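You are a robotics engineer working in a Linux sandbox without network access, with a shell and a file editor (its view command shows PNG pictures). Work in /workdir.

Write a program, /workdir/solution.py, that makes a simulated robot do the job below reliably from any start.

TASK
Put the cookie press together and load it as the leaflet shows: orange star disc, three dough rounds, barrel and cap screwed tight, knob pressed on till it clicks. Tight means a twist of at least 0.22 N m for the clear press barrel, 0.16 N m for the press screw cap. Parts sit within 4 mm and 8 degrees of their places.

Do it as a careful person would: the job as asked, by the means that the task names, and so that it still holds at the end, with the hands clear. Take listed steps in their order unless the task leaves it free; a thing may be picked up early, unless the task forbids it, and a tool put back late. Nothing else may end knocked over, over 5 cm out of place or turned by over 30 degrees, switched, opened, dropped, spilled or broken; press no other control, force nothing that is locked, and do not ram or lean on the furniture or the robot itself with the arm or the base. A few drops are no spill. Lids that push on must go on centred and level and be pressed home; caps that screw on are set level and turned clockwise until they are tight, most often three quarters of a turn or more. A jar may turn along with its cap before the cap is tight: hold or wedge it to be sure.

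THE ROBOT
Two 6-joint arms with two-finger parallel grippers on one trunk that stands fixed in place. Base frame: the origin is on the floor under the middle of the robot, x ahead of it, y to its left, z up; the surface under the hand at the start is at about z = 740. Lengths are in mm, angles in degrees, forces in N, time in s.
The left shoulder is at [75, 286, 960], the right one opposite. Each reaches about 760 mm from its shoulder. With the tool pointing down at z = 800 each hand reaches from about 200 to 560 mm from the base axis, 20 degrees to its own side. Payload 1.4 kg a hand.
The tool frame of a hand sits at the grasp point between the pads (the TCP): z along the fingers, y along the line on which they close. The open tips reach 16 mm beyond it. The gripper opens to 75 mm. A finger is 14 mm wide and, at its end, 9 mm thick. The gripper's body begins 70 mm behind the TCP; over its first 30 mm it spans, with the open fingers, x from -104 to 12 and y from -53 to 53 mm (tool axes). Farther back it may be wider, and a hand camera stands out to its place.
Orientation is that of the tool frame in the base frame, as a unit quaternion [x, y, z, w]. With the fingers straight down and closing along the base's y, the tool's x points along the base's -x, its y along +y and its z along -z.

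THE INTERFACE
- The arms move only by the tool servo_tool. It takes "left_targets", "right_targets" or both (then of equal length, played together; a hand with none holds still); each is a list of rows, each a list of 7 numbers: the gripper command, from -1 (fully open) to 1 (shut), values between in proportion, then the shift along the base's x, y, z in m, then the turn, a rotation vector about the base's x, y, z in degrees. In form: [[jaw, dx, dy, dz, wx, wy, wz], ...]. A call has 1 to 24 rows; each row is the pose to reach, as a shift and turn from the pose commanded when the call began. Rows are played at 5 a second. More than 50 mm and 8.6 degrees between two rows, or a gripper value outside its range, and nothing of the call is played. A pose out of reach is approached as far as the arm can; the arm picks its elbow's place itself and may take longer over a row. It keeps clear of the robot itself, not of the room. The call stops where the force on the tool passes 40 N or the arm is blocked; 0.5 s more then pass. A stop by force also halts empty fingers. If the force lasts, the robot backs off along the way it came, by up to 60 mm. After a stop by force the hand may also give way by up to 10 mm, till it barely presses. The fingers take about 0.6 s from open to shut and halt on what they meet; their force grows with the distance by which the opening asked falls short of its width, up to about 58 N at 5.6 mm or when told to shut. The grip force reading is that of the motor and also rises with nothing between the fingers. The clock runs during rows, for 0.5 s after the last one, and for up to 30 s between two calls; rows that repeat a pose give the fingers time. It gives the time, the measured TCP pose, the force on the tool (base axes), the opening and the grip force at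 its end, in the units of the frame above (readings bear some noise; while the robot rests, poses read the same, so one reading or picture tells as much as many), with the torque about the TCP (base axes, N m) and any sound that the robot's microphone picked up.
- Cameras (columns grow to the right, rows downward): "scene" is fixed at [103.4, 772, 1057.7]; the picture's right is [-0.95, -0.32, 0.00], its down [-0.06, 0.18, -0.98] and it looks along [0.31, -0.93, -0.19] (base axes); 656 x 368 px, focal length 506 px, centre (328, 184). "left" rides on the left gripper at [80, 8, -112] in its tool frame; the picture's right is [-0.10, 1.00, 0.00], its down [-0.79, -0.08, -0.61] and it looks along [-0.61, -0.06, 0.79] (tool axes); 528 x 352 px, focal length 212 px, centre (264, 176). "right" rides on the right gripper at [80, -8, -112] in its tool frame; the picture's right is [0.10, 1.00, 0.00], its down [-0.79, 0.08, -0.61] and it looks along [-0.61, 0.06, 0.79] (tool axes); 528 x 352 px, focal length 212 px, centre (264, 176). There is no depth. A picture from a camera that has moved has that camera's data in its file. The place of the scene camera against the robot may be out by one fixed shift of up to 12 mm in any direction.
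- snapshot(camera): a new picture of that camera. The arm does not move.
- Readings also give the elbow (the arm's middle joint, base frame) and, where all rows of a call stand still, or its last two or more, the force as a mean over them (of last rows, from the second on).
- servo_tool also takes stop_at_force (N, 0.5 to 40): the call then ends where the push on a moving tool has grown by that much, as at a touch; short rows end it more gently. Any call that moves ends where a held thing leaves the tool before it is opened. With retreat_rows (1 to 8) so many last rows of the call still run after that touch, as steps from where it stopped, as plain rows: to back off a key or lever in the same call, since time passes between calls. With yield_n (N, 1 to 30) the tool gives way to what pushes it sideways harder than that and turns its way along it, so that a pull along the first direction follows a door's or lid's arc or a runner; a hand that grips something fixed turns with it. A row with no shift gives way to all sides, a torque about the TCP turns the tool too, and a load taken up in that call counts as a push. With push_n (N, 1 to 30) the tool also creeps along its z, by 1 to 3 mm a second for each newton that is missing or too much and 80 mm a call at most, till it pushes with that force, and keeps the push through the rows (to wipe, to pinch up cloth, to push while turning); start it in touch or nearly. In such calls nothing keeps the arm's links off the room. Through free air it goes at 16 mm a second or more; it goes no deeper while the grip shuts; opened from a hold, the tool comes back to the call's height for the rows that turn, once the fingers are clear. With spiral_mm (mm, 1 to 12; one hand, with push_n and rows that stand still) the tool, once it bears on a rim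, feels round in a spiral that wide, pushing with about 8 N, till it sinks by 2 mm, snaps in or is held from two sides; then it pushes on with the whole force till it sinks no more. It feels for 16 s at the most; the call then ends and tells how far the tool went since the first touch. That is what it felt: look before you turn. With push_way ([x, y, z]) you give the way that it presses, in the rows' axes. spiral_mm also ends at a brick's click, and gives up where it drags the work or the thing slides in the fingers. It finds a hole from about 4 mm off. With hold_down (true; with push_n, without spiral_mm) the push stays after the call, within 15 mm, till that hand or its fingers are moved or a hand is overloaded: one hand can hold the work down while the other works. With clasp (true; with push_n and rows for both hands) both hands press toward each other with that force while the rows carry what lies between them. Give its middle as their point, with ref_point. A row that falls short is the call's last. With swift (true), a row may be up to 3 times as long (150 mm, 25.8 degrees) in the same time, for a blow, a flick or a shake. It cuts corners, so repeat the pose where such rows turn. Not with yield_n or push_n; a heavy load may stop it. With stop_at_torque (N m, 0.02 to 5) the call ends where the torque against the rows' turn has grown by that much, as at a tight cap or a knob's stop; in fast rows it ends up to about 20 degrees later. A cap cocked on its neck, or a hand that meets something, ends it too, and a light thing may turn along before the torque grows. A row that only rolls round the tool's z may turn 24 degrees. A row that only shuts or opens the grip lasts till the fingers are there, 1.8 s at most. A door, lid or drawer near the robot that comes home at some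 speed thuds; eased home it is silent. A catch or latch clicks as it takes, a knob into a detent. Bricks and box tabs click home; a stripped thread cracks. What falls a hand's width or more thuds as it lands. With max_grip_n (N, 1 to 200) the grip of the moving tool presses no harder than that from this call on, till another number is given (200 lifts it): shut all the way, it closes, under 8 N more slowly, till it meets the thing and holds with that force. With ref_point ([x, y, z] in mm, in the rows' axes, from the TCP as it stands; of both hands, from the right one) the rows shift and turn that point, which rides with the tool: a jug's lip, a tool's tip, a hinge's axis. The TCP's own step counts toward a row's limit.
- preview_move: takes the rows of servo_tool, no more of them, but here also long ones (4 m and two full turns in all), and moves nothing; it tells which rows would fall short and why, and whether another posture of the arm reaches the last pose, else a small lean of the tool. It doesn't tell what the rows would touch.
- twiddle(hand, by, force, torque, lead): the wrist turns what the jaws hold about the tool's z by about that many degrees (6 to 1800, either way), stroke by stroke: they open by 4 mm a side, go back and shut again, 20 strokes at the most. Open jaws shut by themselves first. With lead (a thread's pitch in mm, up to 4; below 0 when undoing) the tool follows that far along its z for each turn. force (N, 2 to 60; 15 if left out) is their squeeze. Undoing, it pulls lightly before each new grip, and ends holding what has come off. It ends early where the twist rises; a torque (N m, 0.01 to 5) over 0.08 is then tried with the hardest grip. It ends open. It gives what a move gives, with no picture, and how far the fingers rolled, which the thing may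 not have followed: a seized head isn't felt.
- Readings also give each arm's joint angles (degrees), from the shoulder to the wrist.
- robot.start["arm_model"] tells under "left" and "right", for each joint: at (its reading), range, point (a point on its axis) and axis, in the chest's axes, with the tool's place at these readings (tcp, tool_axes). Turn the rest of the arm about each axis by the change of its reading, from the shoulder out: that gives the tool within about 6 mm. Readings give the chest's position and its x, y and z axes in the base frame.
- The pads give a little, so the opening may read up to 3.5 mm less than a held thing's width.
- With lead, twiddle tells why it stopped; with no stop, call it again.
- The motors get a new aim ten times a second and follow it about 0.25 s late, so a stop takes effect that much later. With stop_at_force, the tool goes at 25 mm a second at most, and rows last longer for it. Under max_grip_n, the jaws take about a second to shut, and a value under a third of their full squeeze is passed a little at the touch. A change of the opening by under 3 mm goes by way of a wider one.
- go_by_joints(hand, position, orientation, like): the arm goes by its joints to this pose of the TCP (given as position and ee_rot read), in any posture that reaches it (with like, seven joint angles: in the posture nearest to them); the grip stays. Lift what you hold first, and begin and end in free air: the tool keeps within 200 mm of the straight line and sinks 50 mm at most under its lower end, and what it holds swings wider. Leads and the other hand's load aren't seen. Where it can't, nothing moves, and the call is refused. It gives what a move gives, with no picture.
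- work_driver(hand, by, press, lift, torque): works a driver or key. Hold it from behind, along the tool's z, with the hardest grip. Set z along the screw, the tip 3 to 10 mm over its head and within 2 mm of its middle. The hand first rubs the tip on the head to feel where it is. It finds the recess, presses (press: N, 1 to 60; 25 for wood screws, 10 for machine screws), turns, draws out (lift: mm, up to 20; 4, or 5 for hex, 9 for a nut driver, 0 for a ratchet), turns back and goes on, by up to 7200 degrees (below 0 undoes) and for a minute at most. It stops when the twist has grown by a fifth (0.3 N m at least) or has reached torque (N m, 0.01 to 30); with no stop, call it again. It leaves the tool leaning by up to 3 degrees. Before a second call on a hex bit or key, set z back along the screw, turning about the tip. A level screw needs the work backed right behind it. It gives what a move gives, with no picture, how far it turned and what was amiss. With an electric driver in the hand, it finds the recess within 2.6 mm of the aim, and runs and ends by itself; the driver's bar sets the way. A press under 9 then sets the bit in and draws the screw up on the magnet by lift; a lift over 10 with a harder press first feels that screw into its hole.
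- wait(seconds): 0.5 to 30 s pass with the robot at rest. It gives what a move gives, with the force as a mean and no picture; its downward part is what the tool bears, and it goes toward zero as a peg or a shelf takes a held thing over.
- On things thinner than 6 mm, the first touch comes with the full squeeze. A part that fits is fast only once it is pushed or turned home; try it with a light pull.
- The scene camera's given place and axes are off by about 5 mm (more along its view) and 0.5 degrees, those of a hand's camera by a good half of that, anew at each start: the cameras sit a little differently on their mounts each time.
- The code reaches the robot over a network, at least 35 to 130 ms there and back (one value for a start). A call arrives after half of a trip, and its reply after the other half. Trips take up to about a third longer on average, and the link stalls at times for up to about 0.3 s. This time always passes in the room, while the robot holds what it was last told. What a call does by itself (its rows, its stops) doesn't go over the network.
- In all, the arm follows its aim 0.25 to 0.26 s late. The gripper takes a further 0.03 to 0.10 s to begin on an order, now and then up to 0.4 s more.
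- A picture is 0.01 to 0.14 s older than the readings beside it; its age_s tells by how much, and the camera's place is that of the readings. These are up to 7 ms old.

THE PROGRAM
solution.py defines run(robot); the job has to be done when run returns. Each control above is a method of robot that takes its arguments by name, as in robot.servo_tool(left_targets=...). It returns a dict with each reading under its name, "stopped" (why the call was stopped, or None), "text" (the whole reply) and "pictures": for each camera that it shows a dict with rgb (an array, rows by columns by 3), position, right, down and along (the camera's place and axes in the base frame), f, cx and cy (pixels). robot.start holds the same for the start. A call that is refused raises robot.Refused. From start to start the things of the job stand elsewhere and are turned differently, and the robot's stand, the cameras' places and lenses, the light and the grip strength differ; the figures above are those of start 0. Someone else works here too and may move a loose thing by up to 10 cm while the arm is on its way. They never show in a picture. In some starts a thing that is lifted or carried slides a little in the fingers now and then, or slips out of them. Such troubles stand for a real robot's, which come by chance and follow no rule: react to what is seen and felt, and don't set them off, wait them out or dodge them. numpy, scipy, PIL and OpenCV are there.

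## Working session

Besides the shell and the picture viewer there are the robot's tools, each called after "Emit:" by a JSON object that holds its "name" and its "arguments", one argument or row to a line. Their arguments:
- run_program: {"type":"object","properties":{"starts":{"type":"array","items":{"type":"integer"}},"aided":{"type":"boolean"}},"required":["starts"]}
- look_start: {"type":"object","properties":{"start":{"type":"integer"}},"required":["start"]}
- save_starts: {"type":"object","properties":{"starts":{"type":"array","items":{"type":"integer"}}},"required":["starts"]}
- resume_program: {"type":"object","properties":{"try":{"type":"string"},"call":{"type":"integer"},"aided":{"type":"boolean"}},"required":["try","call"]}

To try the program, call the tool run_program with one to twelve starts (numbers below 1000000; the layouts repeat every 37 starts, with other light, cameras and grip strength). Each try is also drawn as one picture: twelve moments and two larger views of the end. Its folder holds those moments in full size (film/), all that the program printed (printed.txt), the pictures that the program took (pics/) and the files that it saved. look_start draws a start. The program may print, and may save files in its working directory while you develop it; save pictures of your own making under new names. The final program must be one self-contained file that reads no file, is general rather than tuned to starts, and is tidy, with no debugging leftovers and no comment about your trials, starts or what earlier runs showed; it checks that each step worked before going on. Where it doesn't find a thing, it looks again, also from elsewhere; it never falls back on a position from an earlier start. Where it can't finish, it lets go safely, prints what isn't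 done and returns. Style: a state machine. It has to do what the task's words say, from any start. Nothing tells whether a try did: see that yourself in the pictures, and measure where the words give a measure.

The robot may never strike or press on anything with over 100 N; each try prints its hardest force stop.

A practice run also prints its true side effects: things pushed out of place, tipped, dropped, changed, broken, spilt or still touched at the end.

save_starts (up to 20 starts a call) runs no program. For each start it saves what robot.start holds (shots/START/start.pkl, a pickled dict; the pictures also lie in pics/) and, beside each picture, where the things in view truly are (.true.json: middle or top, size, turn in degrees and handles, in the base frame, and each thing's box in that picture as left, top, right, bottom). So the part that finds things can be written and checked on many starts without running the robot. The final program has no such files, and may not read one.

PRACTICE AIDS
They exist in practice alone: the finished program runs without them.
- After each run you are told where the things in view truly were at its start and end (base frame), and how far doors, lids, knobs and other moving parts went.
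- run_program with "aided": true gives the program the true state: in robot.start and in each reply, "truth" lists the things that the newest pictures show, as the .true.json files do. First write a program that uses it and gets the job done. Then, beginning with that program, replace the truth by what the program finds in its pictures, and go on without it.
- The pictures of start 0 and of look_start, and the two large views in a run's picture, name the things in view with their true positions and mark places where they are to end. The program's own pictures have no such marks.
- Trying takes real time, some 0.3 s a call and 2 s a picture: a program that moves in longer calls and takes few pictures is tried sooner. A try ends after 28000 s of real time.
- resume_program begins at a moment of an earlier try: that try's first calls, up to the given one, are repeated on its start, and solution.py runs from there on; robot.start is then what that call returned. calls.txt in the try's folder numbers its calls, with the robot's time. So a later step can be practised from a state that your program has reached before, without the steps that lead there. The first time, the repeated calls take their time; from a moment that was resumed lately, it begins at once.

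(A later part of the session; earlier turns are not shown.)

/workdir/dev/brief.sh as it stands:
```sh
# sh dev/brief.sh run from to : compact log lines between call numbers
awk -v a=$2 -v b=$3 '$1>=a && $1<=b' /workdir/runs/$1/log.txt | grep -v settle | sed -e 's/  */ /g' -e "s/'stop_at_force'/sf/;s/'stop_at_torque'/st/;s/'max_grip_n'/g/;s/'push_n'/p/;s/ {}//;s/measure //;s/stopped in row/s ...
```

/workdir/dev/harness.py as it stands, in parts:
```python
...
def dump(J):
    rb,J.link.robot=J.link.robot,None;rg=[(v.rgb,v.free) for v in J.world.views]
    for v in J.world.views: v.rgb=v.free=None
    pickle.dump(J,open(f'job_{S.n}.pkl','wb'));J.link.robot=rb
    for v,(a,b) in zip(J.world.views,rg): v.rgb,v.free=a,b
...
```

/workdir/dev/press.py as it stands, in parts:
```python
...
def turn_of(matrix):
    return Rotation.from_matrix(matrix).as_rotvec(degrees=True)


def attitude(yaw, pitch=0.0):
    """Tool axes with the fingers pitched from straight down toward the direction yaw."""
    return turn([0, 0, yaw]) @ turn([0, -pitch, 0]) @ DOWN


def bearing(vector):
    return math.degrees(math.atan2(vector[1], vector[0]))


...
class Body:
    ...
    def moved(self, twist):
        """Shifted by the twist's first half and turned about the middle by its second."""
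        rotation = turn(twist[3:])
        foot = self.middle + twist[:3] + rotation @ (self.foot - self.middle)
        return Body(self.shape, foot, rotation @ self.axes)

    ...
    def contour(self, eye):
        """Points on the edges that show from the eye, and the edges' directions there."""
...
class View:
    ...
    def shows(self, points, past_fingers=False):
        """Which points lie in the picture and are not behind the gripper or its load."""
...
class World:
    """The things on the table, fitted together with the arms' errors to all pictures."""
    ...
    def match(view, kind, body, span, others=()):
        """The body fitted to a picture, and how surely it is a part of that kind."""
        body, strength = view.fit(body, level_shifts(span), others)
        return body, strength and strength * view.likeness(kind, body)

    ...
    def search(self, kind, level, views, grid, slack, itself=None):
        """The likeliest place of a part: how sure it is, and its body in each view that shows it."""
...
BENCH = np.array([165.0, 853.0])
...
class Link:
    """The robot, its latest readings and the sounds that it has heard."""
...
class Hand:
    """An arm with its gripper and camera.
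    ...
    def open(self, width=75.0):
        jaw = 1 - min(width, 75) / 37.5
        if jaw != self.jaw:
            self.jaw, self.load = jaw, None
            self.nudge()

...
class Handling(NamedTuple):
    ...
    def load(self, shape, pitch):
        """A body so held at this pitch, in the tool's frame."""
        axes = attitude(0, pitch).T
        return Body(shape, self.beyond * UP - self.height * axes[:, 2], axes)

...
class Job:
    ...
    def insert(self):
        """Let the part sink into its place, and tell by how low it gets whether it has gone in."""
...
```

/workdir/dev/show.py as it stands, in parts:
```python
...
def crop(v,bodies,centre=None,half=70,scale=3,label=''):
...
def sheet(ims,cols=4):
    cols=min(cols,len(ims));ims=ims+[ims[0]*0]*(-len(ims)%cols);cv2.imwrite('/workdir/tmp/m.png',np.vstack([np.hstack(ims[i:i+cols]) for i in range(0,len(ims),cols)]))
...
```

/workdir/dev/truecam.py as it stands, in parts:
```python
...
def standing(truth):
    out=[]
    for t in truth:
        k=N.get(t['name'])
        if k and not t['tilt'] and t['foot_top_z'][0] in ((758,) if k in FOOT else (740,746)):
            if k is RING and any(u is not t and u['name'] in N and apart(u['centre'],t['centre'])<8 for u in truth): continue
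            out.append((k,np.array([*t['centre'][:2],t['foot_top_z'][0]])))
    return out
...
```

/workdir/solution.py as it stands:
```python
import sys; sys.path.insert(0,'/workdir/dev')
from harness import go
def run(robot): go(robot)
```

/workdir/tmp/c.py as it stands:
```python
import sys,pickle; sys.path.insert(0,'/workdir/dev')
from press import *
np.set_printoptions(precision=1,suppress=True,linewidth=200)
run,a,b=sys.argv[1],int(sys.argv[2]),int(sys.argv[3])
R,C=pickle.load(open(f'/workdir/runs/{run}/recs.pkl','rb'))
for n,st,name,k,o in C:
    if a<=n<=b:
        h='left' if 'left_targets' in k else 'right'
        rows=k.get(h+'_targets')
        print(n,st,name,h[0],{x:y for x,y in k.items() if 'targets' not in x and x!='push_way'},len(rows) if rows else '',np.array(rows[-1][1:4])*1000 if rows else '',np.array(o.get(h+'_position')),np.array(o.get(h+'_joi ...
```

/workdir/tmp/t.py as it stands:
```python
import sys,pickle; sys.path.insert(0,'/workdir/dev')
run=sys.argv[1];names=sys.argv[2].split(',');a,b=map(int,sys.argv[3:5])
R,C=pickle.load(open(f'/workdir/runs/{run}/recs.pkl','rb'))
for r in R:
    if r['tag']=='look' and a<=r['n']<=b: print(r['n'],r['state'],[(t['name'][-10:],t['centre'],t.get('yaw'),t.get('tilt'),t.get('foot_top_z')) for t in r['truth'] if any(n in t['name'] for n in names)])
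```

View /workdir/tmp/m.png

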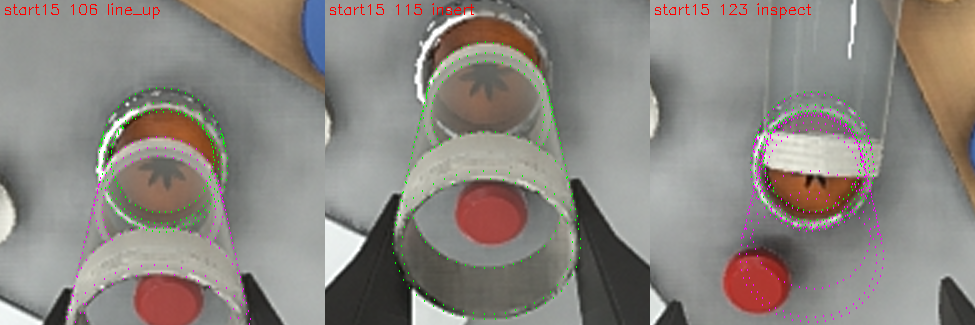

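```bash
cd /workdir; python3 tmp/c.py 047_start29 52 62; python3 - <<'E'
import pickle,sys
sys.path.insert(0,'dev')
from press import *
recs,calls=pickle.load(open('runs/047_start29/recs.pkl','rb'))
for c in calls:
    if 53<=c[0]<=59: print(c[0],c[2],{k:v for k,v in c[4].items() if k.startswith('right_pos') or k in('stopped','right_elbow')})
E
grep -n "^5[4-9]" runs/047_start29/calls.txt | cut -c1-300; sh dev/brief.sh 047_start19 104 135 150
```

```text
52 place_ring snapshot r {'camera': 'right'}   None None None None {'taken': ''}
53 place_ring servo_tool r {} 4 [ 0.1 -0.  12.1] [ 315.9 -228.8  774.4] [ 15.2  27.9   0.  121.5  33.   89.4   0.2] [-0.9  0.4 -1.1] None {}
54 place_ring servo_tool r {} 4 [-0.6  0.1 39.6] [ 314.9 -228.6  813.8] [ 15.5  21.5   0.  119.8  40.7  89.8   0.2] [ 1.4 -0.5 -1.7] None {}
55 place_ring servo_tool r {} 21 [-97.5 134.9 -13.9] [219.6 -90.1 846.2] [ 59.6  12.9   0.  122.1  46.4  88.8 -52. ] [-0.2  1.3  0.9] None {}
56 place_ring snapshot r {'camera': 'right'}   None None None None {'taken': ''}
57 place_ring servo_tool r {} 9 [ -2.1  -2.9 -62.1] [219.6 -90.3 845.8] [ 59.6  12.9   0.  122.2  46.2  88.8 -52. ] [-0.2 -0.6  0.3] None {}
58 place_ring servo_tool r {'push_n': 5.0} 4 [0. 0. 0.] [219.6 -90.3 845.7] [ 59.6  12.9   0.  122.2  46.2  88.8 -52. ] [ 0.7  0.2 -0.1] None {}
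59 place_ring servo_tool r {} 1 [0. 0. 5.] [219.  -92.5 846.4] [ 59.4  12.9   0.  122.1  46.9  88.8 -52.1] [-1.  -0.8 -1.6] None {}
60 place_ring servo_tool r {} 1 [0. 0. 0.] [218.9 -92.6 847.3] [ 59.6  12.8   0.  122.   47.1  89.  -52.2] [ 0.  -0.1 -1.1] None {}
61 place_ring servo_tool r {} 7 [ 0.5 -0.2 50.1] [219.  -92.5 896.6] [ 59.5   8.    0.  115.4  58.5  89.  -52.5] [ 0.8 -0.1 -1.6] None {}
62 place_ring snapshot r {'camera': 'right'}   None None None None {'taken': ''}
53 servo_tool {'stopped': None, 'right_position': [315.9, -228.8, 774.4], 'right_elbow': [199.0, -259.0, 1193.2]}
54 servo_tool {'stopped': None, 'right_position': [314.9, -228.6, 813.8], 'right_elbow': [172.6, -269.8, 1204.8]}
55 servo_tool {'stopped': None, 'right_position': [219.6, -90.1, 846.2], 'right_elbow': [100.5, -232.4, 1216.4]}
56 snapshot {'stopped': None}
57 servo_tool {'stopped': None, 'right_position': [219.6, -90.3, 845.8], 'right_elbow': [100.5, -232.4, 1216.4]}
58 servo_tool {'stopped': None, 'right_position': [219.6, -90.3, 845.7], 'right_elbow': [100.5, -232.4, 1216.4]}
59 servo_tool {'stopped': None, 'right_position': [219.0, -92.5, 846.4], 'right_elbow': [100.5, -232.4, 1216.4]}
54:54 89.5 s servo_tool
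55:55 93.9 s servo_tool
56:56 94.0 s snapshot
57:57 95.6 s servo_tool
58:58 96.4 s servo_tool
59:59 97.2 s servo_tool
105 t178 . l {g: 200} tcp [484.3 307.9 828.2] yaw1 F [-0.8 0.2 0.3] Tz 0.03 w 46.9 
108 t181 LINE_UP barrel
110 t186 press True q0.41 [315.1 -85. 740. ] moved [2.8 1.7 0. ] true [312, -87, 752] y79 T0 z740 ERR bar l out 0.4 side 0.0 z -0.3 pitch -0 T0
114 t193 INSERT barrel
115 t195 . l {p: 5.0} foot [317.1 -85.7 763.9] yaw-116 F [ 1.6 -5.6 3.1] Tz 0.03 w 46.5 
116 t196 . l {p: 5.0} foot [316.3 -86.4 763.5] yaw-116 F [ 0.6 -2. 3.1] Tz 0.03 w 46.5 
116 t196 SUNK barrel to 23.5 want 17.5
117 t198 . l foot [315. -81.9 776.1] yaw-116 F [-3.5 3.8 -2.9] Tz 0.01 w 46.5 
119 t200 . l foot [315. -86.3 780. ] yaw-116 F [-0.3 0.7 0.4] Tz -0.06 w 46.5 
119 t200 LINE_UP barrel
121 t201 press True q0.33 [313.2 -85.9 740. ] moved [-1.9 -0.9 0. ] true [312, -87, 752] y79 T0 z740 ERR bar l out 0.3 side 0.3 z 0.6 pitch -0 T1
126 t210 INSERT barrel
127 t211 . l {p: 5.0} foot [313.7 -87.2 761. ] yaw-117 F [ 0.9 -0.3 -0.1] Tz 0.01 w 46.5 
128 t212 . l {p: 5.0} foot [314.1 -87.6 757.9] yaw-117 F [ 1.8 -1.3 4.1] Tz 0.02 w 46.5 
129 t213 . l {p: 5.0} foot [314. -87.4 758. ] yaw-117 F [ 1.6 -2.2 5.3] Tz -0.01 w 46.5 
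129 t213 SUNK barrel to 18.0 want 17.5
130 t214 . l foot [314. -87.3 758.4] yaw-117 F [ 0.7 -2.2 1.7] Tz 0.02 w 46.5 
131 t215 . l tcp [314. -86.1 845.7] yaw-117 F [ 0. -0.8 0.2] Tz -0.02 w 72.7 
132 t217 . l tcp [313.7 -84.1 887.5] yaw-117 F [-0.3 -0.9 0.8] Tz 0.02 w 72.7 
132 t217 INSPECT barrel
```

```bash
cd /workdir; ls runs/047_start29 runs/047_start29/film; cat dev/show.py; cat tmp/c.py
```

```text
runs/047_start29:
calls.txt
film
film.png
job_121.pkl
job_149.pkl
job_181.pkl
job_213.pkl
job_241.pkl
job_271.pkl
job_30.pkl
job_38.pkl
job_45.pkl
job_91.pkl
log.txt
pics
printed.txt
recs.pkl
solution.py

runs/047_start29/film:
00_0s.png
01_21s.png
02_63s.png
03_80s.png
04_106s.png
05_137s.png
06_176s.png
07_221s.png
08_278s.png
09_328s.png
10_410s.png
11_490s.png
"""python3 dev/show.py run n1 n2 ... : crops of the recorded views with fitted contours"""
import sys,pickle; sys.path.insert(0,'/workdir/dev')
from press import *
def load(run):
    R,C=pickle.load(open(f'/workdir/runs/{run}/recs.pkl','rb'));V={}
    for r in R:
        if r['tag']=='look': v=V[r['n']]=r['view'];v.rgb=cv2.imdecode(v.rgb,-1);v.free=cv2.imdecode(v.free,-1)
    for r in R: r['view']=V.get(r['n'])
    return R,C
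def crop(v,bodies,centre=None,half=70,scale=3,label=''):
    c=v.project(bodies[0].middle if centre is None else centre)
    M=np.float32([[scale,0,-(c[0]-half-.5)*scale-.5],[0,scale,-(c[1]-half-.5)*scale-.5]])
    im=cv2.warpAffine(v.rgb[...,::-1],M,(int(2*half*scale),)*2,flags=cv2.INTER_CUBIC)
    for b,col in zip(bodies,[(0,255,0),(255,0,255),(0,255,255)]):
        for p in (v.project(b.contour(v.eye)[0])-c+half)*scale: 
            x,y=int(p[0]),int(p[1])
            if 0<=x<im.shape[1]-1 and 0<=y<im.shape[0]-1: im[y:y+2,x:x+1]=col
    cv2.putText(im,label,(3,14),0,.5,(0,0,255),1);return im
def sheet(ims,cols=4):
    cols=min(cols,len(ims));ims=ims+[ims[0]*0]*(-len(ims)%cols);cv2.imwrite('/workdir/tmp/m.png',np.vstack([np.hstack(ims[i:i+cols]) for i in range(0,len(ims),cols)]))
if __name__=='__main__':
    ims=[];full=False
    for a in sys.argv[1:]:
        if a=='full': full=True;continue
        if 'start' in a: R=load(a)[0];run=a;continue
        rs=[r for r in R if r['n']==int(a)];v=rs[0]['view']
        bs=[r['body'] if r['tag']=='measure' else r['body'].placed(v.tcp,v.tool) for r in rs if 'body' in r][::-1]
        if full: ims.append(v.rgb[...,::-1].copy());cv2.putText(ims[-1],f"{run[-7:]} {a}",(3,14),0,.5,(0,0,255),1)
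        else: ims.append(crop(v,bs,None if bs else v.tcp+v.tool[:,2]*30,label=f"{run[-7:]} {a} {rs[0]['state']}",half=65,scale=2.5))
    sheet(ims,2 if full else 4)
import sys,pickle; sys.path.insert(0,'/workdir/dev')
from press import *
np.set_printoptions(precision=1,suppress=True,linewidth=200)
run,a,b=sys.argv[1],int(sys.argv[2]),int(sys.argv[3])
R,C=pickle.load(open(f'/workdir/runs/{run}/recs.pkl','rb'))
for n,st,name,k,o in C:
    if a<=n<=b:
        h='left' if 'left_targets' in k else 'right'
        rows=k.get(h+'_targets')
        print(n,st,name,h[0],{x:y for x,y in k.items() if 'targets' not in x and x!='push_way'},len(rows) if rows else '',np.array(rows[-1][1:4])*1000 if rows else '',np.array(o.get(h+'_position')),np.array(o.get(h+'_joint angles')),np.array(o.get(h+'_wrist_force')),o.get('stopped'),{x:y for x,y in o.items() if not x.startswith(('left','right','chest')) and x not in('truth','t','stopped')})
```

View /workdir/runs/047_start29/film/04_106s.png

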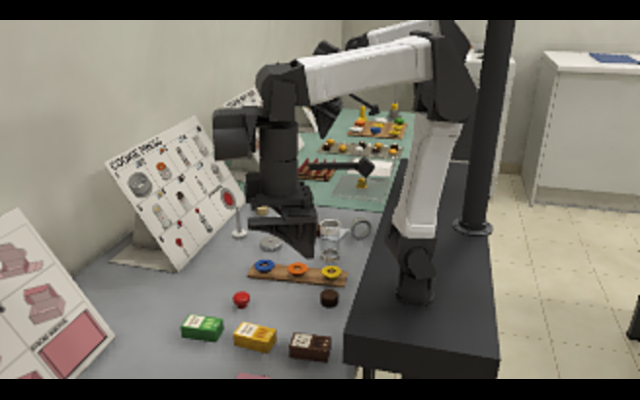

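```bash
cd /workdir; grep -l "preview_move" runs/*/calls.txt | head; grep -n "preview" dev/*.py | head
```

```text
runs/004_start0/calls.txt
runs/038_start20/calls.txt
runs/039_start20/calls.txt
```

```bash
cd /workdir; cat runs/039_start20/solution.py | head -40; head -c 2500 runs/039_start20/printed.txt; ls runs/039_start20
```

```text
import sys,re; sys.path.insert(0,'/workdir/dev')
from press import *
np.set_printoptions(precision=1,suppress=True,linewidth=200)
def run(robot):
    link=Link(robot)
    link.now=robot.snapshot(camera='left'); link.now={**robot.start,**link.now}
    H=Hand(link,'left',1); H.jaw=1-4/37.5
    tcp,axes=H.told_pose
    def test(label,a,pts):
        rows=[[H.jaw,*((p-tcp)/1000),*turn_of(a@axes.T)] for p in pts]
        t=robot.preview_move(left_targets=[[float(v) for v in row] for row in rows])['text']
        m=re.search(r'\(row (\d+): ([^;]*); short by ([\d.]+)',t)
        if m:
            p=pts[int(m[1])-1];print(label,'tcp',p,'cam',p+a@[80,8,-112],m[2][-22:],m[3])
        else: print(label,t[:40])
    for yaw,pitch in((0,40),(0,20),(-45,40),(-45,20),(-70,85)):
        a=attitude(yaw,pitch);c=a@[80,8,-112]
        for y in (50,200):
            test(f'{yaw} {pitch} y{y} down',a,[np.array([130,y,z])-c for z in range(910,840,-4)])
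            test(f'{yaw} {pitch} y{y} back',a,[np.array([x,y,835])-c for x in range(220,140,-4)])
0 40 y50 down tcp [263.3  42.  831.6] cam [130.  50. 866.]  meet the robot's body 6.0
0 40 y50 back tcp [317.3  42.  800.6] cam [184.  50. 835.]  meet the robot's body 5.0
0 40 y200 down tcp [263.3 192.  831.6] cam [130. 200. 866.]  meet the robot's body 6.0
0 40 y200 back tcp [317.3 192.  800.6] cam [184. 200. 835.]  meet the robot's body 5.0
0 20 y50 down tcp [243.5  42.  788.1] cam [130.  50. 866.]  meet the robot's body 4.0
0 20 y50 back tcp [297.5  42.  757.1] cam [184.  50. 835.]  meet the robot's body 6.0
0 20 y200 down tcp [243.5 192.  788.1] cam [130. 200. 866.]  meet the robot's body 4.0
0 20 y200 back tcp [297.5 192.  757.1] cam [184. 200. 835.]  meet the robot's body 5.0
-45 40 y50 down tcp [218.6 -49.9 831.6] cam [130.  50. 866.]  meet the robot's body 5.0
-45 40 y50 back tcp [272.6 -49.9 800.6] cam [184.  50. 835.]  meet the robot's body 5.0
-45 40 y200 down tcp [218.6 100.1 831.6] cam [130. 200. 866.]  meet the robot's body 5.0
-45 40 y200 back tcp [272.6 100.1 800.6] cam [184. 200. 835.]  meet the robot's body 5.0
-45 20 y50 down tcp [204.6 -35.9 796.1] cam [130.  50. 874.]  meet the robot's body 6.0
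-45 20 y50 back tcp [258.6 -35.9 757.1] cam [184.  50. 835.]  meet the robot's body 4.0
-45 20 y200 down tcp [204.6 114.1 796.1] cam [130. 200. 874.]  meet the robot's body 6.0
-45 20 y200 back tcp [258.6 114.1 757.1] cam [184. 200. 835.]  meet the robot's body 4.0
-70 85 y50 down tcp [163.  -64.1 947.9] cam [130.  50. 878.]  meet the robot's body 4.0
-70 85 y50 back tcp [213.  -64.1 904.9] cam [180.  50. 835.]  meet the robot's body 4.0
-70 85 y200 down tcp [163.   85.9 971.9] cam [130. 200. 902.] (1 is at the shoulder) 6.0
-70 85 y200 back tcp [253.   85.9 904.9] cam [220. 200. 835.] (1 is at the shoulder) 14.0
calls.txt
film
film.png
pics
printed.txt
solution.py
```

```bash
cd /workdir; cat > solution.py <<'E'
import sys,re; sys.path.insert(0,'/workdir/dev')
from press import *
np.set_printoptions(precision=1,suppress=True,linewidth=200)
def run(robot):
    link=Link(robot)
    s=robot.snapshot(camera='right'); link.now={**robot.start,**s}
    H=Hand(link,'right',-1); H.jaw=1.0
    print(robot.preview_move(right_targets=[[1,0,0,-0.01*k,0,0,0] for k in range(1,8)])['text'][:900])
    o=robot.servo_tool(right_targets=[[1,0,0,-0.01*k,0,0,0] for k in range(1,3)]);print(o['text'][:500])
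    link.now=robot.servo_tool(right_targets=[[1,0.01*k,0,0.01*k,0,0,0] for k in range(1,10)])
    tcp,axes=H.told_pose
    out=[]
    def test(a,pts):
        rows=[[H.jaw,*((p-tcp)/1000),*turn_of(a@axes.T)] for p in pts]
        t=robot.preview_move(right_targets=[[float(v) for v in row] for row in rows])['text']
        m=re.search(r'\(row (\d+): ([^;]*); short by ([\d.]+)',t)
        out.append((a,pts,t))
        return (pts[int(m[1])-1][0],m[2][-14:]) if m else None
    for pitch in (0,25):
      for z in (760,830):
        for y in (-90,):
            r=[]
            for yaw in (-60,-30,0,30,60,90,112,135,160):
                a=attitude(yaw,pitch)
                k=test(a,[np.array([x,y,z]) for x in range(330,160,-8)])
                r.append(f"{yaw}:{k and int(k[0])}{k[1][-4:] if k else ''}")
            print(pitch,z,y,' '.join(r))
    import pickle;pickle.dump(out,open('prev.pkl','wb'))
E
```

```text
(no output)
```

Emit:
{"name": "resume_program", "arguments": {
  "try": "047_start29",
  "call": 55,
  "aided": false
}}

```text
start 29: the program ran to its end; ended at 98 s after 40 calls; force stops 0; side effects: press foot is still touched; picture: runs/048_start29/film.png
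truly, at the start (base frame, mm): press foot ring middle [318.0, -229.0, 752.0], turned -6.0 degrees; orange star disc middle [337.0, 121.0, 760.0], turned -86.0 degrees; cocoa dough round middle [339.0, -79.0, 758.0], turned -177.0 degrees; vanilla dough round middle [540.0, -177.0, 752.0], turned 20.0 degrees; cocoa dough round middle [240.0, 205.0, 752.0], turned 59.0 degrees; press plunger middle [546.0, -26.0, 785.0], turned -101.0 degrees; clear press barrel middle [283.0, 21.0, 787.0], turned 38.0 degrees; press screw cap middle [444.0, 8.0, 748.0], turned -72.0 degrees; red press knob middle [419.0, 262.0, 754.0], turned 22.0 degrees; yellow flower disc middle [257.0, 115.0, 760.0], turned -86.0 degrees; wooden disc rest middle [337.0, 121.0, 749.0], turned -86.0 degrees; small white board middle [382.0, -112.0, 743.0], turned -101.0 degrees; blue clover disc middle [417.0, 127.0, 760.0], turned -86.0 degrees; yellow carton middle [348.0, 364.0, 754.0], turned -95.0 degrees; brown carton middle [238.0, 364.0, 754.0], turned -86.0 degrees; green carton middle [458.0, 364.0, 754.0], turned -87.0 degrees
truly, at the end (base frame, mm): press foot ring middle [307.0, -83.0, 911.0], turned 97.0 degrees; orange star disc middle [337.0, 121.0, 760.0], turned -86.0 degrees; cocoa dough round middle [339.0, -79.0, 758.0], turned -177.0 degrees; vanilla dough round middle [540.0, -177.0, 752.0], turned 20.0 degrees; cocoa dough round middle [240.0, 205.0, 752.0], turned 59.0 degrees; press plunger middle [546.0, -26.0, 785.0], turned -101.0 degrees; clear press barrel middle [283.0, 21.0, 787.0], turned 38.0 degrees; press screw cap middle [444.0, 8.0, 748.0], turned -72.0 degrees; red press knob middle [419.0, 262.0, 754.0], turned 22.0 degrees; small white board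 middle [382.0, -112.0, 743.0], turned -101.0 degrees; brown carton middle [238.0, 364.0, 754.0], turned -86.0 degrees; yellow flower disc middle [257.0, 115.0, 760.0], turned -86.0 degrees; yellow carton middle [348.0, 364.0, 754.0], turned -95.0 degrees; wooden disc rest middle [337.0, 121.0, 749.0], turned -86.0 degrees; pink cookie mailer right inner wall middle [300.0, 473.0, 741.0], turned to -0.0 degrees (shut 90.0, open 0.0); blue clover disc middle [417.0, 127.0, 760.0], turned -86.0 degrees
truly, parts that move: pink cookie mailer right inner wall turns from 90 (shut) to 0 (open) degrees: -0 at the start, -0 to -0 on the way, -0 at the end; pink cookie mailer right back ear turns from 90 (shut) to 0 (open) degrees: 0 at the start, 0 to 0 on the way, 0 at the end; pink cookie mailer right wall top turns from 90 (shut) to 0 (open) degrees: -0 at the start, -0 to -0 on the way, -0 at the end
right hand would fall short: row 1, 2, 3, 4, 5, 6, 7 (row 1: the arm would meet the robot's body; short by 10.0 mm and 0.0 degrees; no clear posture reaches the last pose from here; it does with the tool turned by [-11.0, 28.0, 0.0] degrees about the base axes)
t: 94.0
left_position: [235.3, 389.8, 1000.8]
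left_ee_rot: [-0.214, 0.977, 0.003, 0.007]
left_wrist_force: [0.8, -0.1, -0.3]
left_torque: [-0.03, 0.01, 0.01]
left_gripper_width: 74.9
left_gripper_force: 0.0
left_joint angles: [-26.6, -7.4, 0.0, 106.6, 79.9, 90.2, -1.8]
left_elbow: [49.7, 291.8, 1223.2]
right_position: [219.8, -90.3, 846.0]
right_ee_rot: [0.828, -0.56, -0.009, 0.014]
right_wrist_force: [1.0, -1.5, 0.3]
right_torque: [-0.03, 0.01, -0.03]
right_gripper_width: 55.2
right_gripper_for
0 760 -90 -60:202body -30:186body 0:170body 30:186body 60:202body 90:210body 112:242body 135:258body 160:266body
0 830 -90 -60:194body -30:186body 0:162body 30:186body 60:194body 90:202body 112:218body 135:226body 160:218body
25 760 -90 -60:242body -30:290body 0:298body 30:282body 60:226body 90:210body 112:226body 135:242body 160:330der)
25 830 -90 -60:226der) -30:194body 0:178body 30:194body 60:202body 90:202body 112:202body 135:202body 160:330der)
```

```bash
cd /workdir; cat > tmp/hc.py <<'E'
import sys,pickle; sys.path.insert(0,'/workdir/dev')
from show import *
np.set_printoptions(precision=2,suppress=True,linewidth=200)
ims=[]
for run,n,rise in (('047_start15',115,18),('047_start19',118,12.6)):
    R,C=load(run)
    r=[r for r in R if r['n']==n and r['tag']=='look'][0];v=r['view'];kind,standing=r['press']
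    v.load=[x for x in R if x['n']==n and x['tag']=='load'][0]['body']
    hanging=standing.moved(np.array([0,0,rise,0,0,0.]))
    out=[World.match(v,kind,b,4) for b in (hanging,standing)]
    print(run,[(b.foot,round(q,2)) for b,q in out],standing.foot,[v.shows(b.contour(v.eye)[0]).mean() for b in (hanging,standing)])
    ims.append(crop(v,[out[0][0],out[1][0]],half=50,scale=4))
sheet(ims)
E
python3 tmp/hc.py; grep -n "TROUBLE\|SUNK" runs/037_start19/log.txt | head -20; python3 tmp/t.py 037_start19 "barrel,foot ring" 100 135
```

```text
047_start15 [(array([335.66, -38.88, 758.  ]), 0.39), (array([331.89, -36.47, 740.  ]), 0.38)] [333.26 -35.98 740.  ] [np.float64(0.7401574803149606), np.float64(0.9147286821705426)]
047_start19 [(array([313.25, -86.61, 752.6 ]), 0.33), (array([313.37, -86.17, 740.  ]), 0.34)] [315.09 -84.95 740.  ] [np.float64(0.616600790513834), np.float64(0.71484375)]
9:44 t83   SUNK ring to -0.5 want 0
23:70 t121   SUNK orange disc to 24.4 want 25
44:105 t178   SUNK barrel to 23.9 want 17.5
55:114 t188 TROUBLE the press doesn't stay put
57:114 t188 TROUBLE the barrel can't be set down
59:114 t188 TROUBLE the barrel can't be set down
61:114 t188 TROUBLE the barrel can't be set down
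63:114 t188 TROUBLE the barrel can't be set down
65:114 t188 TROUBLE the barrel can't be set down
67:114 t188 TROUBLE the barrel can't be set down
69:114 t188 TROUBLE the barrel can't be set down
72:114 t188 TROUBLE the barrel can't be set down
75:116 t194   SUNK barrel to 15.4 want 0
108 line_up [(' foot ring', [309.0, -93.0, 786.0], 81.0, 0, [774.0, 798.0]), ('ess barrel', [308.0, -93.0, 839.0], -84.0, 0, [791.0, 886.0])]
110 line_up [(' foot ring', [303.0, -99.0, 791.0], 64.0, 0, [779.0, 804.0]), ('ess barrel', [303.0, -99.0, 844.0], -100.0, 0, [797.0, 892.0])]
112 line_up [(' foot ring', [299.0, -106.0, 791.0], 64.0, 0, [779.0, 803.0]), ('ess barrel', [299.0, -106.0, 844.0], -101.0, 0, [797.0, 892.0])]
114 line_up [(' foot ring', [291.0, -113.0, 791.0], 62.0, 0, [779.0, 803.0]), ('ess barrel', [291.0, -113.0, 844.0], -102.0, 0, [796.0, 892.0])]
```

View /workdir/tmp/m.png

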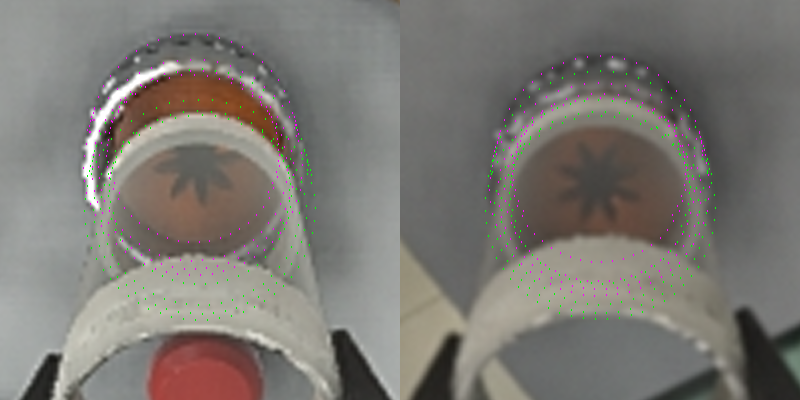

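```bash
cd /workdir; sh dev/brief.sh 037_start19 104 110 150; for f in runs/0[2-4]*/log.txt; do n=$(grep -c "lost its load" $f); if [ $n -gt 0 ]; then echo "== $f"; grep -B1 -A3 "TROUBLE.*lost its load" $f | grep -v RECOVER | sed -e 's/  */ /g' | cut -c1-150 | head -8; fi; done; ls -d runs/0[3-4]*_start* | wc -l
```

```text
104 t177 . l {p: 5.0} foot [309. -91.4 764.8] yaw-117 F [ 4.1 -7.3 1.4] Tz -0.01 w 46.1 
105 t178 . l {p: 5.0} foot [309.3 -91.1 763.9] yaw-117 F [ 0.6 -0.2 3.5] Tz -0.01 w 46.1 
105 t178 SUNK barrel to 23.9 want 17.5
106 t179 . l foot [309. -88.5 767.7] yaw-117 F [-3. 6. -2.1] Tz -0.01 w 46.1 
106 t179 LINE_UP barrel
108 t180 LOAD [-0.5 -0.2 95.1] d [-0.9 -0.5 8.8] pitch 0.7 d0.7 w 46.1 true [308, -93, 839] y-84 T0 z791
108 t180 press True q0.28 [ 306.5 -100.8 740. ] moved [ -1.5 -10.7 0. ] true [309, -93, 786] y81 T0 z774 ERR bar l out -8.6 side -0.1 z -2.4 pitch 1 T
108 t180 LINE_UP barrel
110 t184 press True q0.31 [ 299.2 -107.6 740. ] moved [-7.3 -6.8 0. ] true [303, -99, 791] y64 T0 z779 ERR bar l out -10.7 side -1.4 z -1.6 pitch 1 T0
110 t184 LINE_UP barrel
== runs/037_start12/log.txt
271 t435 . l {} foot [485.1 74.2 891.5] yaw77 F [-5.5 0.9 -2.6] Tz 0.0 w 18.1 stopped in row 10 (left hand): the held thing left the tool; the command
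271 t435 TROUBLE the left hand lost its load
276 t445 measure cocoa round False q0.06 [485.1 74.2 740. ] moved [0. 0. 0.] true [500, 57, 752] y-124 T0 z740 
276 t445 TRACE cocoa round True [490.7 63.7 740. ] true [500, 57, 752] y-124 T0 z740
== runs/037_start17/log.txt
306 t526 . r {} foot [407.8 -27.2 903.7] yaw38 F [-1. -0.3 0.1] Tz 0.0 w 10.2 stopped in row 8 (right hand): the held thing left the tool; the command
306 t526 TROUBLE the right hand lost its load
311 t532 measure cap False q-0.01 [407.8 -27.2 740. ] moved [0. 0. 0.] true [480, -15, 748] y-163 T0 z740 
311 t532 TRACE cap True [465.1 -12.9 740. ] true [480, -15, 748] y-163 T0 z740
== runs/047_start26/log.txt
172 t301 . l {} foot [225.1 36.8 792.2] yaw-58 F [-1.9 4.4 -0.2] Tz -0.01 w 18.5 stopped in row 1 (left hand): the held thing left the tool; the comma
172 t301 TROUBLE the left hand lost its load
177 t307 measure cocoa round True q0.67 [225. 36.2 742. ] moved [0.2 0.1 0. ] true [237, 38, 752] y55 T0 z740 
179 t310 measure press True q0.46 [358.1 23.2 740. ] moved [-0.1 0.1 0. ] true [371, 27, 752] y26 T0 z740 
== runs/047_start28/log.txt
215 t364 . r {} foot [ 287.5 -120.9 782.1] yaw38 F [-0.4 -0.9 -0.1] Tz -0.01 w 19.2 stopped in row 11 (right hand): the held thing left the tool; the 
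215 t364 TROUBLE the right hand lost its load
220 t369 measure cocoa round True q0.71 [ 294.6 -122.6 740. ] moved [5.6 2.2 0. ] true [283, -127, 752] y27 T0 z740 
224 t377 measure press True q0.44 [412.5 73.3 740. ] moved [0.1 0.1 0. ] true [401, 69, 752] y-60 T0 z740 
== runs/047_start29/log.txt
38 t72 . r {} foot [ 321.9 -228.3 791.5] yaw15 F [-0.5 0.1 0.9] Tz 0.0 w 14.5 stopped in row 4 (right hand): the held thing left the tool; the command
38 t72 TROUBLE the right hand lost its load
43 t77 measure ring True q0.43 [ 321.6 -228.2 740. ] moved [ 0.1 -0.3 0. ] true [317, -228, 752] y1 T0 z740 
45 t78 measure ring True q0.46 [ 321.3 -227.8 740. ] moved [-0.2 0.1 0. ] true [317, -228, 752] y1 T0 z740 
47
```

```bash
cd /workdir; grep -H "LOAD" runs/035*/log.txt runs/037*/log.txt runs/047*/log.txt | sed -e 's/  */ /g;s/runs\///;s/\/log.txt//' | python3 -c "
import sys,re
for l in sys.stdin:
    m=re.search(r'd \[(.*?)\] pitch (\S+) d(\S+)',l);d=[float(x) for x in m[1].split()]
    if max(map(abs,d))>4 or abs(float(m[3]))>4: print(l[:140].rstrip())
"
```

```text
035_start10:80 t148 LOAD [50.4 0.7 73.7] d [-4.7 -0.7 7.9] pitch 40.9 d1.0 w 46.9 true [312, 45, 829] y37 T0 z782
035_start10:228 t393 LOAD [ 1.8 0.4 21.3] d [ 2.3 -0.7 -3.6] pitch 12.6 d12.7 w 38.6 true [309, 58, 793] y-26 T15 z775
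035_start2:330 t526 LOAD [ 7.2 0.3 31.9] d [0.3 0.3 6. ] pitch 21.3 d1.5 w 38.2 true [454, 51, 787] y-16 T0 z775
035_start9:42 t79 LOAD [ 5. -0.2 20.2] d [-4.5 -0.3 5.4] pitch 40.5 d1.0 w 56.5 true [329, 119, 793] y-26 T0 z781
035_start9:228 t402 LOAD [ 1.3 -1.3 26.8] d [ 0.1 -0.5 -1.6] pitch 5.8 d5.7 w 39.6 true [314, -93, 793] y-175 T11 z776
037_start11:543 t937 LOAD [11.4 -0.6 31.2] d [-2.6 -1.6 4.8] pitch 34.7 d-0.4 w 33.3 true [486, -134, 794] y115 T1 z780
037_start12:422 t700 LOAD [-1. -0.5 31.6] d [-0.1 0.1 4.3] pitch 0.1 d0.4 w 34.0 true [345, 39, 952] y-145 T1 z938
037_start14:211 t356 LOAD [ 6.1 -0.8 22. ] d [-5.6 -1. -0.7] pitch 37.0 d2.2 w 39.1 true [495, 152, 792] y104 T14 z775
037_start19:108 t180 LOAD [-0.5 -0.2 95.1] d [-0.9 -0.5 8.8] pitch 0.7 d0.7 w 46.1 true [308, -93, 839] y-84 T0 z791
037_start2:49 t97 LOAD [ 7.3 -0.2 25.4] d [-3.9 -1.4 5.5] pitch 30.2 d-0.1 w 56.8 true [461, 329, 794] y-62 T1 z781
037_start24:219 t375 LOAD [-2. -0.2 31.3] d [-0.2 0.6 5.4] pitch -2.3 d-2.2 w 37.5 true [339, -51, 890] y-78 T1 z877
037_start24:403 t687 LOAD [ 8.8 0.3 32.2] d [-2.7 0.9 6.3] pitch 30.8 d1.0 w 34.1 true [585, -144, 789] y-171 T0 z774
047_start20:41 t82 LOAD [ 2.9 -0.6 24.8] d [2.5 0. 5.5] pitch 5.2 d5.1 w 55.1 true [292, 13, 783] y68 T4 z768
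047_start20:60 t115 LOAD [-3.1 0.9 18.3] d [-3.5 1.2 6.3] pitch 17.7 d-1.7 w 46.6 true [293, 19, 830] y4 T19 z819
047_start20:264 t439 LOAD [ 2.7 -0.5 23.8] d [ 0.3 0.3 -1.4] pitch 6.9 d7.2 w 40.7 true [409, -13, 790] y-137 T12 z772
047_start26:209 t357 LOAD [ 0.2 1.2 22.4] d [ 4.4 0.4 -4.3] pitch -5.6 d-5.6 w 40.5 true [346, -167, 793] y24 T13 z775
047_start26:349 t562 LOAD [ 2.8 0.3 27. ] d [-1.6 0.3 5.4] pitch 21.2 d1.1 w 55.5 true [373, 29, 946] y93 T3 z936
047_start27:101 t179 LOAD [-1.5 -0.5 93.1] d [-1.4 -0. 5.2] pitch -0.2 d-0.1 w 46.4 true [324, 84, 845] y175 T0 z798
047_start27:269 t454 LOAD [-2.4 0.2 32.7] d [-0.5 0.1 6.9] pitch -2.2 d-1.7 w 37.7 true [326, 82, 886] y-106 T0 z874
047_start28:42 t78 LOAD [ 2.9 0.5 27.7] d [-1.9 1.4 5.2] pitch 20.3 d0.1 w 55.2 true [403, 83, 791] y-60 T0 z779
047_start29:56 t94 LOAD [ 1.2 0.3 31. ] d [-0.6 0.3 7. ] pitch -3.9 d-4.1 w 55.0 true [218, -86, 825] y97 T5 z810
047_start8:226 t408 LOAD [-0.5 -0. 27.5] d [-0.1 0.2 2.4] pitch -4.3 d-4.3 w 38.4 true [361, 262, 782] y-58 T6 z768
```

```bash
cd /workdir; cat > solution.py <<'E'
import sys,re; sys.path.insert(0,'/workdir/dev')
from press import *
def run(robot):
    link=Link(robot)
    s=robot.snapshot(camera='right'); link.now={**robot.start,**s}
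    H=Hand(link,'right',-1)
    link.now=robot.servo_tool(right_targets=[[-1,0.01*k,0,0.01*k,0,0,0] for k in range(1,10)])
    tcp,axes=H.told_pose
    out=[]
    def test(a,pts):
        rows=[[-1.0,*((p-tcp)/1000),*turn_of(a@axes.T)] for p in pts]
        t=robot.preview_move(right_targets=[[float(v) for v in row] for row in rows])['text']
        m=re.search(r'\(row (\d+): ([^;]*); short by ([\d.]+)',t)
        out.append((a,pts,int(m[1])-1 if m else None,m[2] if m else ''))
    for pitch in (0,15,35):
      for z in (760,800,840,865):
        for y in (-90,-230):
            for yaw in (-75,-45,-20,0,20,45,70,90,112,135):
                if y==-230 and (pitch==35 or z in(800,865)): continue
                test(attitude(yaw,pitch),[np.array([x,y,z]) for x in range(300,160,-6)])
    import pickle;pickle.dump(out,open('prev.pkl','wb'))
E
```

```text
(no output)
```

Emit:
{"name": "resume_program", "arguments": {
  "try": "047_start29",
  "call": 55,
  "aided": false
}}

```text
start 29: the program ran to its end; ended at 104 s after 162 calls; force stops 0; side effects: none; picture: runs/049_start29/film.png
truly, at the start (base frame, mm): press foot ring middle [318.0, -229.0, 752.0], turned -6.0 degrees; orange star disc middle [337.0, 121.0, 760.0], turned -86.0 degrees; cocoa dough round middle [339.0, -79.0, 758.0], turned -177.0 degrees; vanilla dough round middle [540.0, -177.0, 752.0], turned 20.0 degrees; cocoa dough round middle [240.0, 205.0, 752.0], turned 59.0 degrees; press plunger middle [546.0, -26.0, 785.0], turned -101.0 degrees; clear press barrel middle [283.0, 21.0, 787.0], turned 38.0 degrees; press screw cap middle [444.0, 8.0, 748.0], turned -72.0 degrees; red press knob middle [419.0, 262.0, 754.0], turned 22.0 degrees; yellow flower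 disc middle [257.0, 115.0, 760.0], turned -86.0 degrees; wooden disc rest middle [337.0, 121.0, 749.0], turned -86.0 degrees; small white board middle [382.0, -112.0, 743.0], turned -101.0 degrees; blue clover disc middle [417.0, 127.0, 760.0], turned -86.0 degrees; yellow carton middle [348.0, 364.0, 754.0], turned -95.0 degrees; brown carton middle [238.0, 364.0, 754.0], turned -86.0 degrees; green carton middle [458.0, 364.0, 754.0], turned -87.0 degrees
truly, at the end (base frame, mm): press foot ring middle [219.0, -87.0, 752.0], turned 97.0 degrees; orange star disc middle [337.0, 121.0, 760.0], turned -86.0 degrees; cocoa dough round middle [339.0, -79.0, 758.0], turned -177.0 degrees; vanilla dough round middle [540.0, -177.0, 752.0], turned 20.0 degrees; cocoa dough round middle [240.0, 205.0, 752.0], turned 59.0 degrees; press plunger middle [546.0, -26.0, 785.0], turned -101.0 degrees; clear press barrel middle [283.0, 21.0, 787.0], turned 38.0 degrees; press screw cap middle [444.0, 8.0, 748.0], turned -72.0 degrees; red press knob middle [419.0, 262.0, 754.0], turned 22.0 degrees; small white board middle [382.0, -112.0, 743.0], turned -101.0 degrees; brown carton middle [238.0, 364.0, 754.0], turned -86.0 degrees; yellow flower disc middle [257.0, 115.0, 760.0], turned -86.0 degrees; yellow carton middle [348.0, 364.0, 754.0], turned -95.0 degrees; wooden disc rest middle [337.0, 121.0, 749.0], turned -86.0 degrees; pink cookie mailer right inner wall middle [300.0, 473.0, 741.0], turned to -0.0 degrees (shut 90.0, open 0.0); pink cookie mailer right wall top middle [300.0, 504.0, 741.0], turned to -0.0 degrees (shut 90.0, open 0.0)
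truly, parts that move: pink cookie mailer right inner wall turns from 90 (shut) to 0 (open) degrees: -0 at the start, -0 to -0 on the way, -0 at the end; pink cookie mailer right wall top turns from 90 (shut) to 0 (open) degrees: -0 at the start, -0 to -0 on the way, -0 at the end
```

```bash
cd /workdir; cat > tmp/hull.py <<'E'
import sys,pickle; sys.path.insert(0,'/workdir/dev')
from press import *
D=pickle.load(open('runs/049_start29/prev.pkl','rb'))
HULL=np.array([(80,0,-112)]+[(x,y,z) for x,z in ((-90,-80),(-2,-80),(-52,-10),(-2,0)) for y in (-42,42)],float)
def gap(p,a): return np.linalg.norm(((p+HULL@a.T)[:,::2]-BENCH).clip(0),axis=1).min()
rows={}
for a,pts,k,why in D:
    yaw=round(bearing([a[1,1],-a[0,1]]));pitch=round(math.degrees(math.acos(-a[2,2])))
    mine=next((p[0] for p in pts if gap(p,a)<=26),160)
    true=pts[k][0] if k is not None else 160
    rows.setdefault((pitch,pts[0][2],pts[0][1]),[]).append(f"{yaw}:{true}{'' if 'body' in why or not why else '*'}({mine-true:+d})")
for k,v in rows.items(): print(k[0],k[1],k[2],' '.join(v))
E
python3 tmp/hull.py
```

```text
0 760 -90 -75:300*(-72) -45:204(+30) -20:186(+66) 0:168(+90) 20:186(+66) 45:204(+30) 70:216(+12) 90:222(+6) 112:252(+6) 135:270(+12)
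0 760 -230 -75:300*(-72) -45:204(+30) -20:186(+66) 0:192(+66) 20:186(+66) 45:204(+30) 70:216(+12) 90:222(+6) 112:252(+6) 135:270(+12)
0 800 -90 -75:300*(-72) -45:204(+12) -20:186(+12) 0:168(+18) 20:186(+12) 45:204(+12) 70:216(+12) 90:222(+6) 112:252(-6) 135:270(-18)
0 840 -90 -75:300*(-72) -45:204(+12) -20:180(+18) 0:168(+18) 20:180(+18) 45:204(+12) 70:210(+18) 90:210(+18) 112:228(+18) 135:234(+18)
0 840 -230 -75:300*(-72) -45:204(+12) -20:180(+18) 0:192(-6) 20:204(-6) 45:204(+12) 70:210(+18) 90:210(+18) 112:228(+18) 135:234(+18)
0 865 -90 -75:300*(-72) -45:192(+24) -20:180(+18) 0:162(+24) 20:180(+18) 45:192(+24) 70:204(+18) 90:204(+24) 112:204(+30) 135:192(+48)
15 760 -90 -75:300*(-66) -45:264(+0) -20:282(+6) 0:288(+6) 20:282(+6) 45:246(+18) 70:222(+12) 90:222(+6) 112:246(+6) 135:258(+6)
15 760 -230 -75:300*(-66) -45:264(+0) -20:282(+6) 0:288(+6) 20:282(+6) 45:246(+18) 70:222(+12) 90:222(+6) 112:246(+6) 135:300*(-36)
15 800 -90 -75:300*(-72) -45:216(+0) -20:198(+6) 0:180(+6) 20:198(+6) 45:216(+0) 70:222(+6) 90:222(+6) 112:240(+6) 135:246(+6)
15 840 -90 -75:300*(-72) -45:204(+12) -20:186(+12) 0:168(+18) 20:186(+12) 45:204(+12) 70:210(+18) 90:210(+18) 112:210(+30) 135:210(+42)
15 840 -230 -75:300*(-72) -45:204(+12) -20:186(+12) 0:222(-36) 20:234(-36) 45:204(+12) 70:210(+18) 90:210(+18) 112:210(+30) 135:300*(-48)
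15 865 -90 -75:300*(-78) -45:192(+24) -20:174(+24) 0:162(+18) 20:174(+24) 45:192(+24) 70:204(+18) 90:204(+24) 112:204(+18) 135:198(+18)
35 760 -90 -75:300*(-60) -45:300(-18) -20:300(+0) 0:300(+0) 20:300(+0) 45:264(+18) 70:228(+12) 90:222(+6) 112:234(+6) 135:240(+6)
35 800 -90 -75:300*(-66) -45:276(+6) -20:300(+0) 0:300(+0) 20:300(+0) 45:264(+18) 70:228(+12) 90:222(+6) 112:222(+18) 135:222(+24)
35 840 -90 -75:300*(-72) -45:210(+6) -20:192(+6) 0:180(+6) 20:192(+6) 45:210(+6) 70:216(+12) 90:210(+18) 112:210(+18) 135:210(+12)
35 865 -90 -75:300*(-78) -45:192*(+18) -20:174(+24) 0:162(+18) 20:174(+24) 45:192(+18) 70:204(+18) 90:204(+24) 112:204(+18) 135:198(+18)
```

```bash
cd /workdir; sed -i 's/for x,z in ((-90,-80),(-2,-80),(-52,-10),(-2,0)) for y in (-42,42)/for x,z in ((-88,-56),(-4,-80),(-36,-4),(-4,-4)) for y in (-38,38)/' tmp/hull.py; python3 tmp/hull.py | grep -- "-90 " | sed 's/-75:[^ ]* //'
```

```text
0 760 -90 -45:204(+30) -20:186(+66) 0:168(+90) 20:186(+66) 45:204(+30) 70:216(+6) 90:222(+6) 112:252(+6) 135:270(+6)
0 800 -90 -45:204(+6) -20:186(+12) 0:168(+18) 20:186(+12) 45:204(+6) 70:216(+6) 90:222(+6) 112:252(+6) 135:270(+6)
0 840 -90 -45:204(+6) -20:180(+18) 0:168(+18) 20:180(+18) 45:204(+6) 70:210(+12) 90:210(+18) 112:228(+6) 135:234(+6)
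0 865 -90 -45:192(+12) -20:180(+12) 0:162(+18) 20:180(+12) 45:192(+12) 70:204(+12) 90:204(+18) 112:204(+30) 135:192(+42)
15 760 -90 -45:264(+0) -20:282(+6) 0:288(+6) 20:282(+6) 45:246(+18) 70:222(+6) 90:222(+6) 112:246(+6) 135:258(+6)
15 800 -90 -45:216(-6) -20:198(+0) 0:180(+6) 20:198(+0) 45:216(-6) 70:222(+0) 90:222(+6) 112:240(-6) 135:246(+6)
15 840 -90 -45:204(+6) -20:186(+12) 0:168(+18) 20:186(+12) 45:204(+6) 70:210(+12) 90:210(+18) 112:210(+24) 135:210(+30)
15 865 -90 -45:192(+12) -20:174(+18) 0:162(+18) 20:174(+18) 45:192(+12) 70:204(+12) 90:204(+18) 112:204(+12) 135:198(+24)
35 760 -90 -45:300(-18) -20:300(+0) 0:300(+0) 20:300(+0) 45:264(+18) 70:228(+12) 90:222(+6) 112:234(+6) 135:240(+0)
35 800 -90 -45:276(+6) -20:300(+0) 0:300(+0) 20:300(+0) 45:264(+18) 70:228(+6) 90:222(+6) 112:222(+12) 135:222(+12)
35 840 -90 -45:210(+6) -20:192(+6) 0:180(+6) 20:192(+6) 45:210(+6) 70:216(+6) 90:210(+18) 112:210(+24) 135:210(+24)
35 865 -90 -45:192*(+18) -20:174(+18) 0:162(+18) 20:174(+18) 45:192(+18) 70:204(+12) 90:204(+18) 112:204(+12) 135:198(+12)
```

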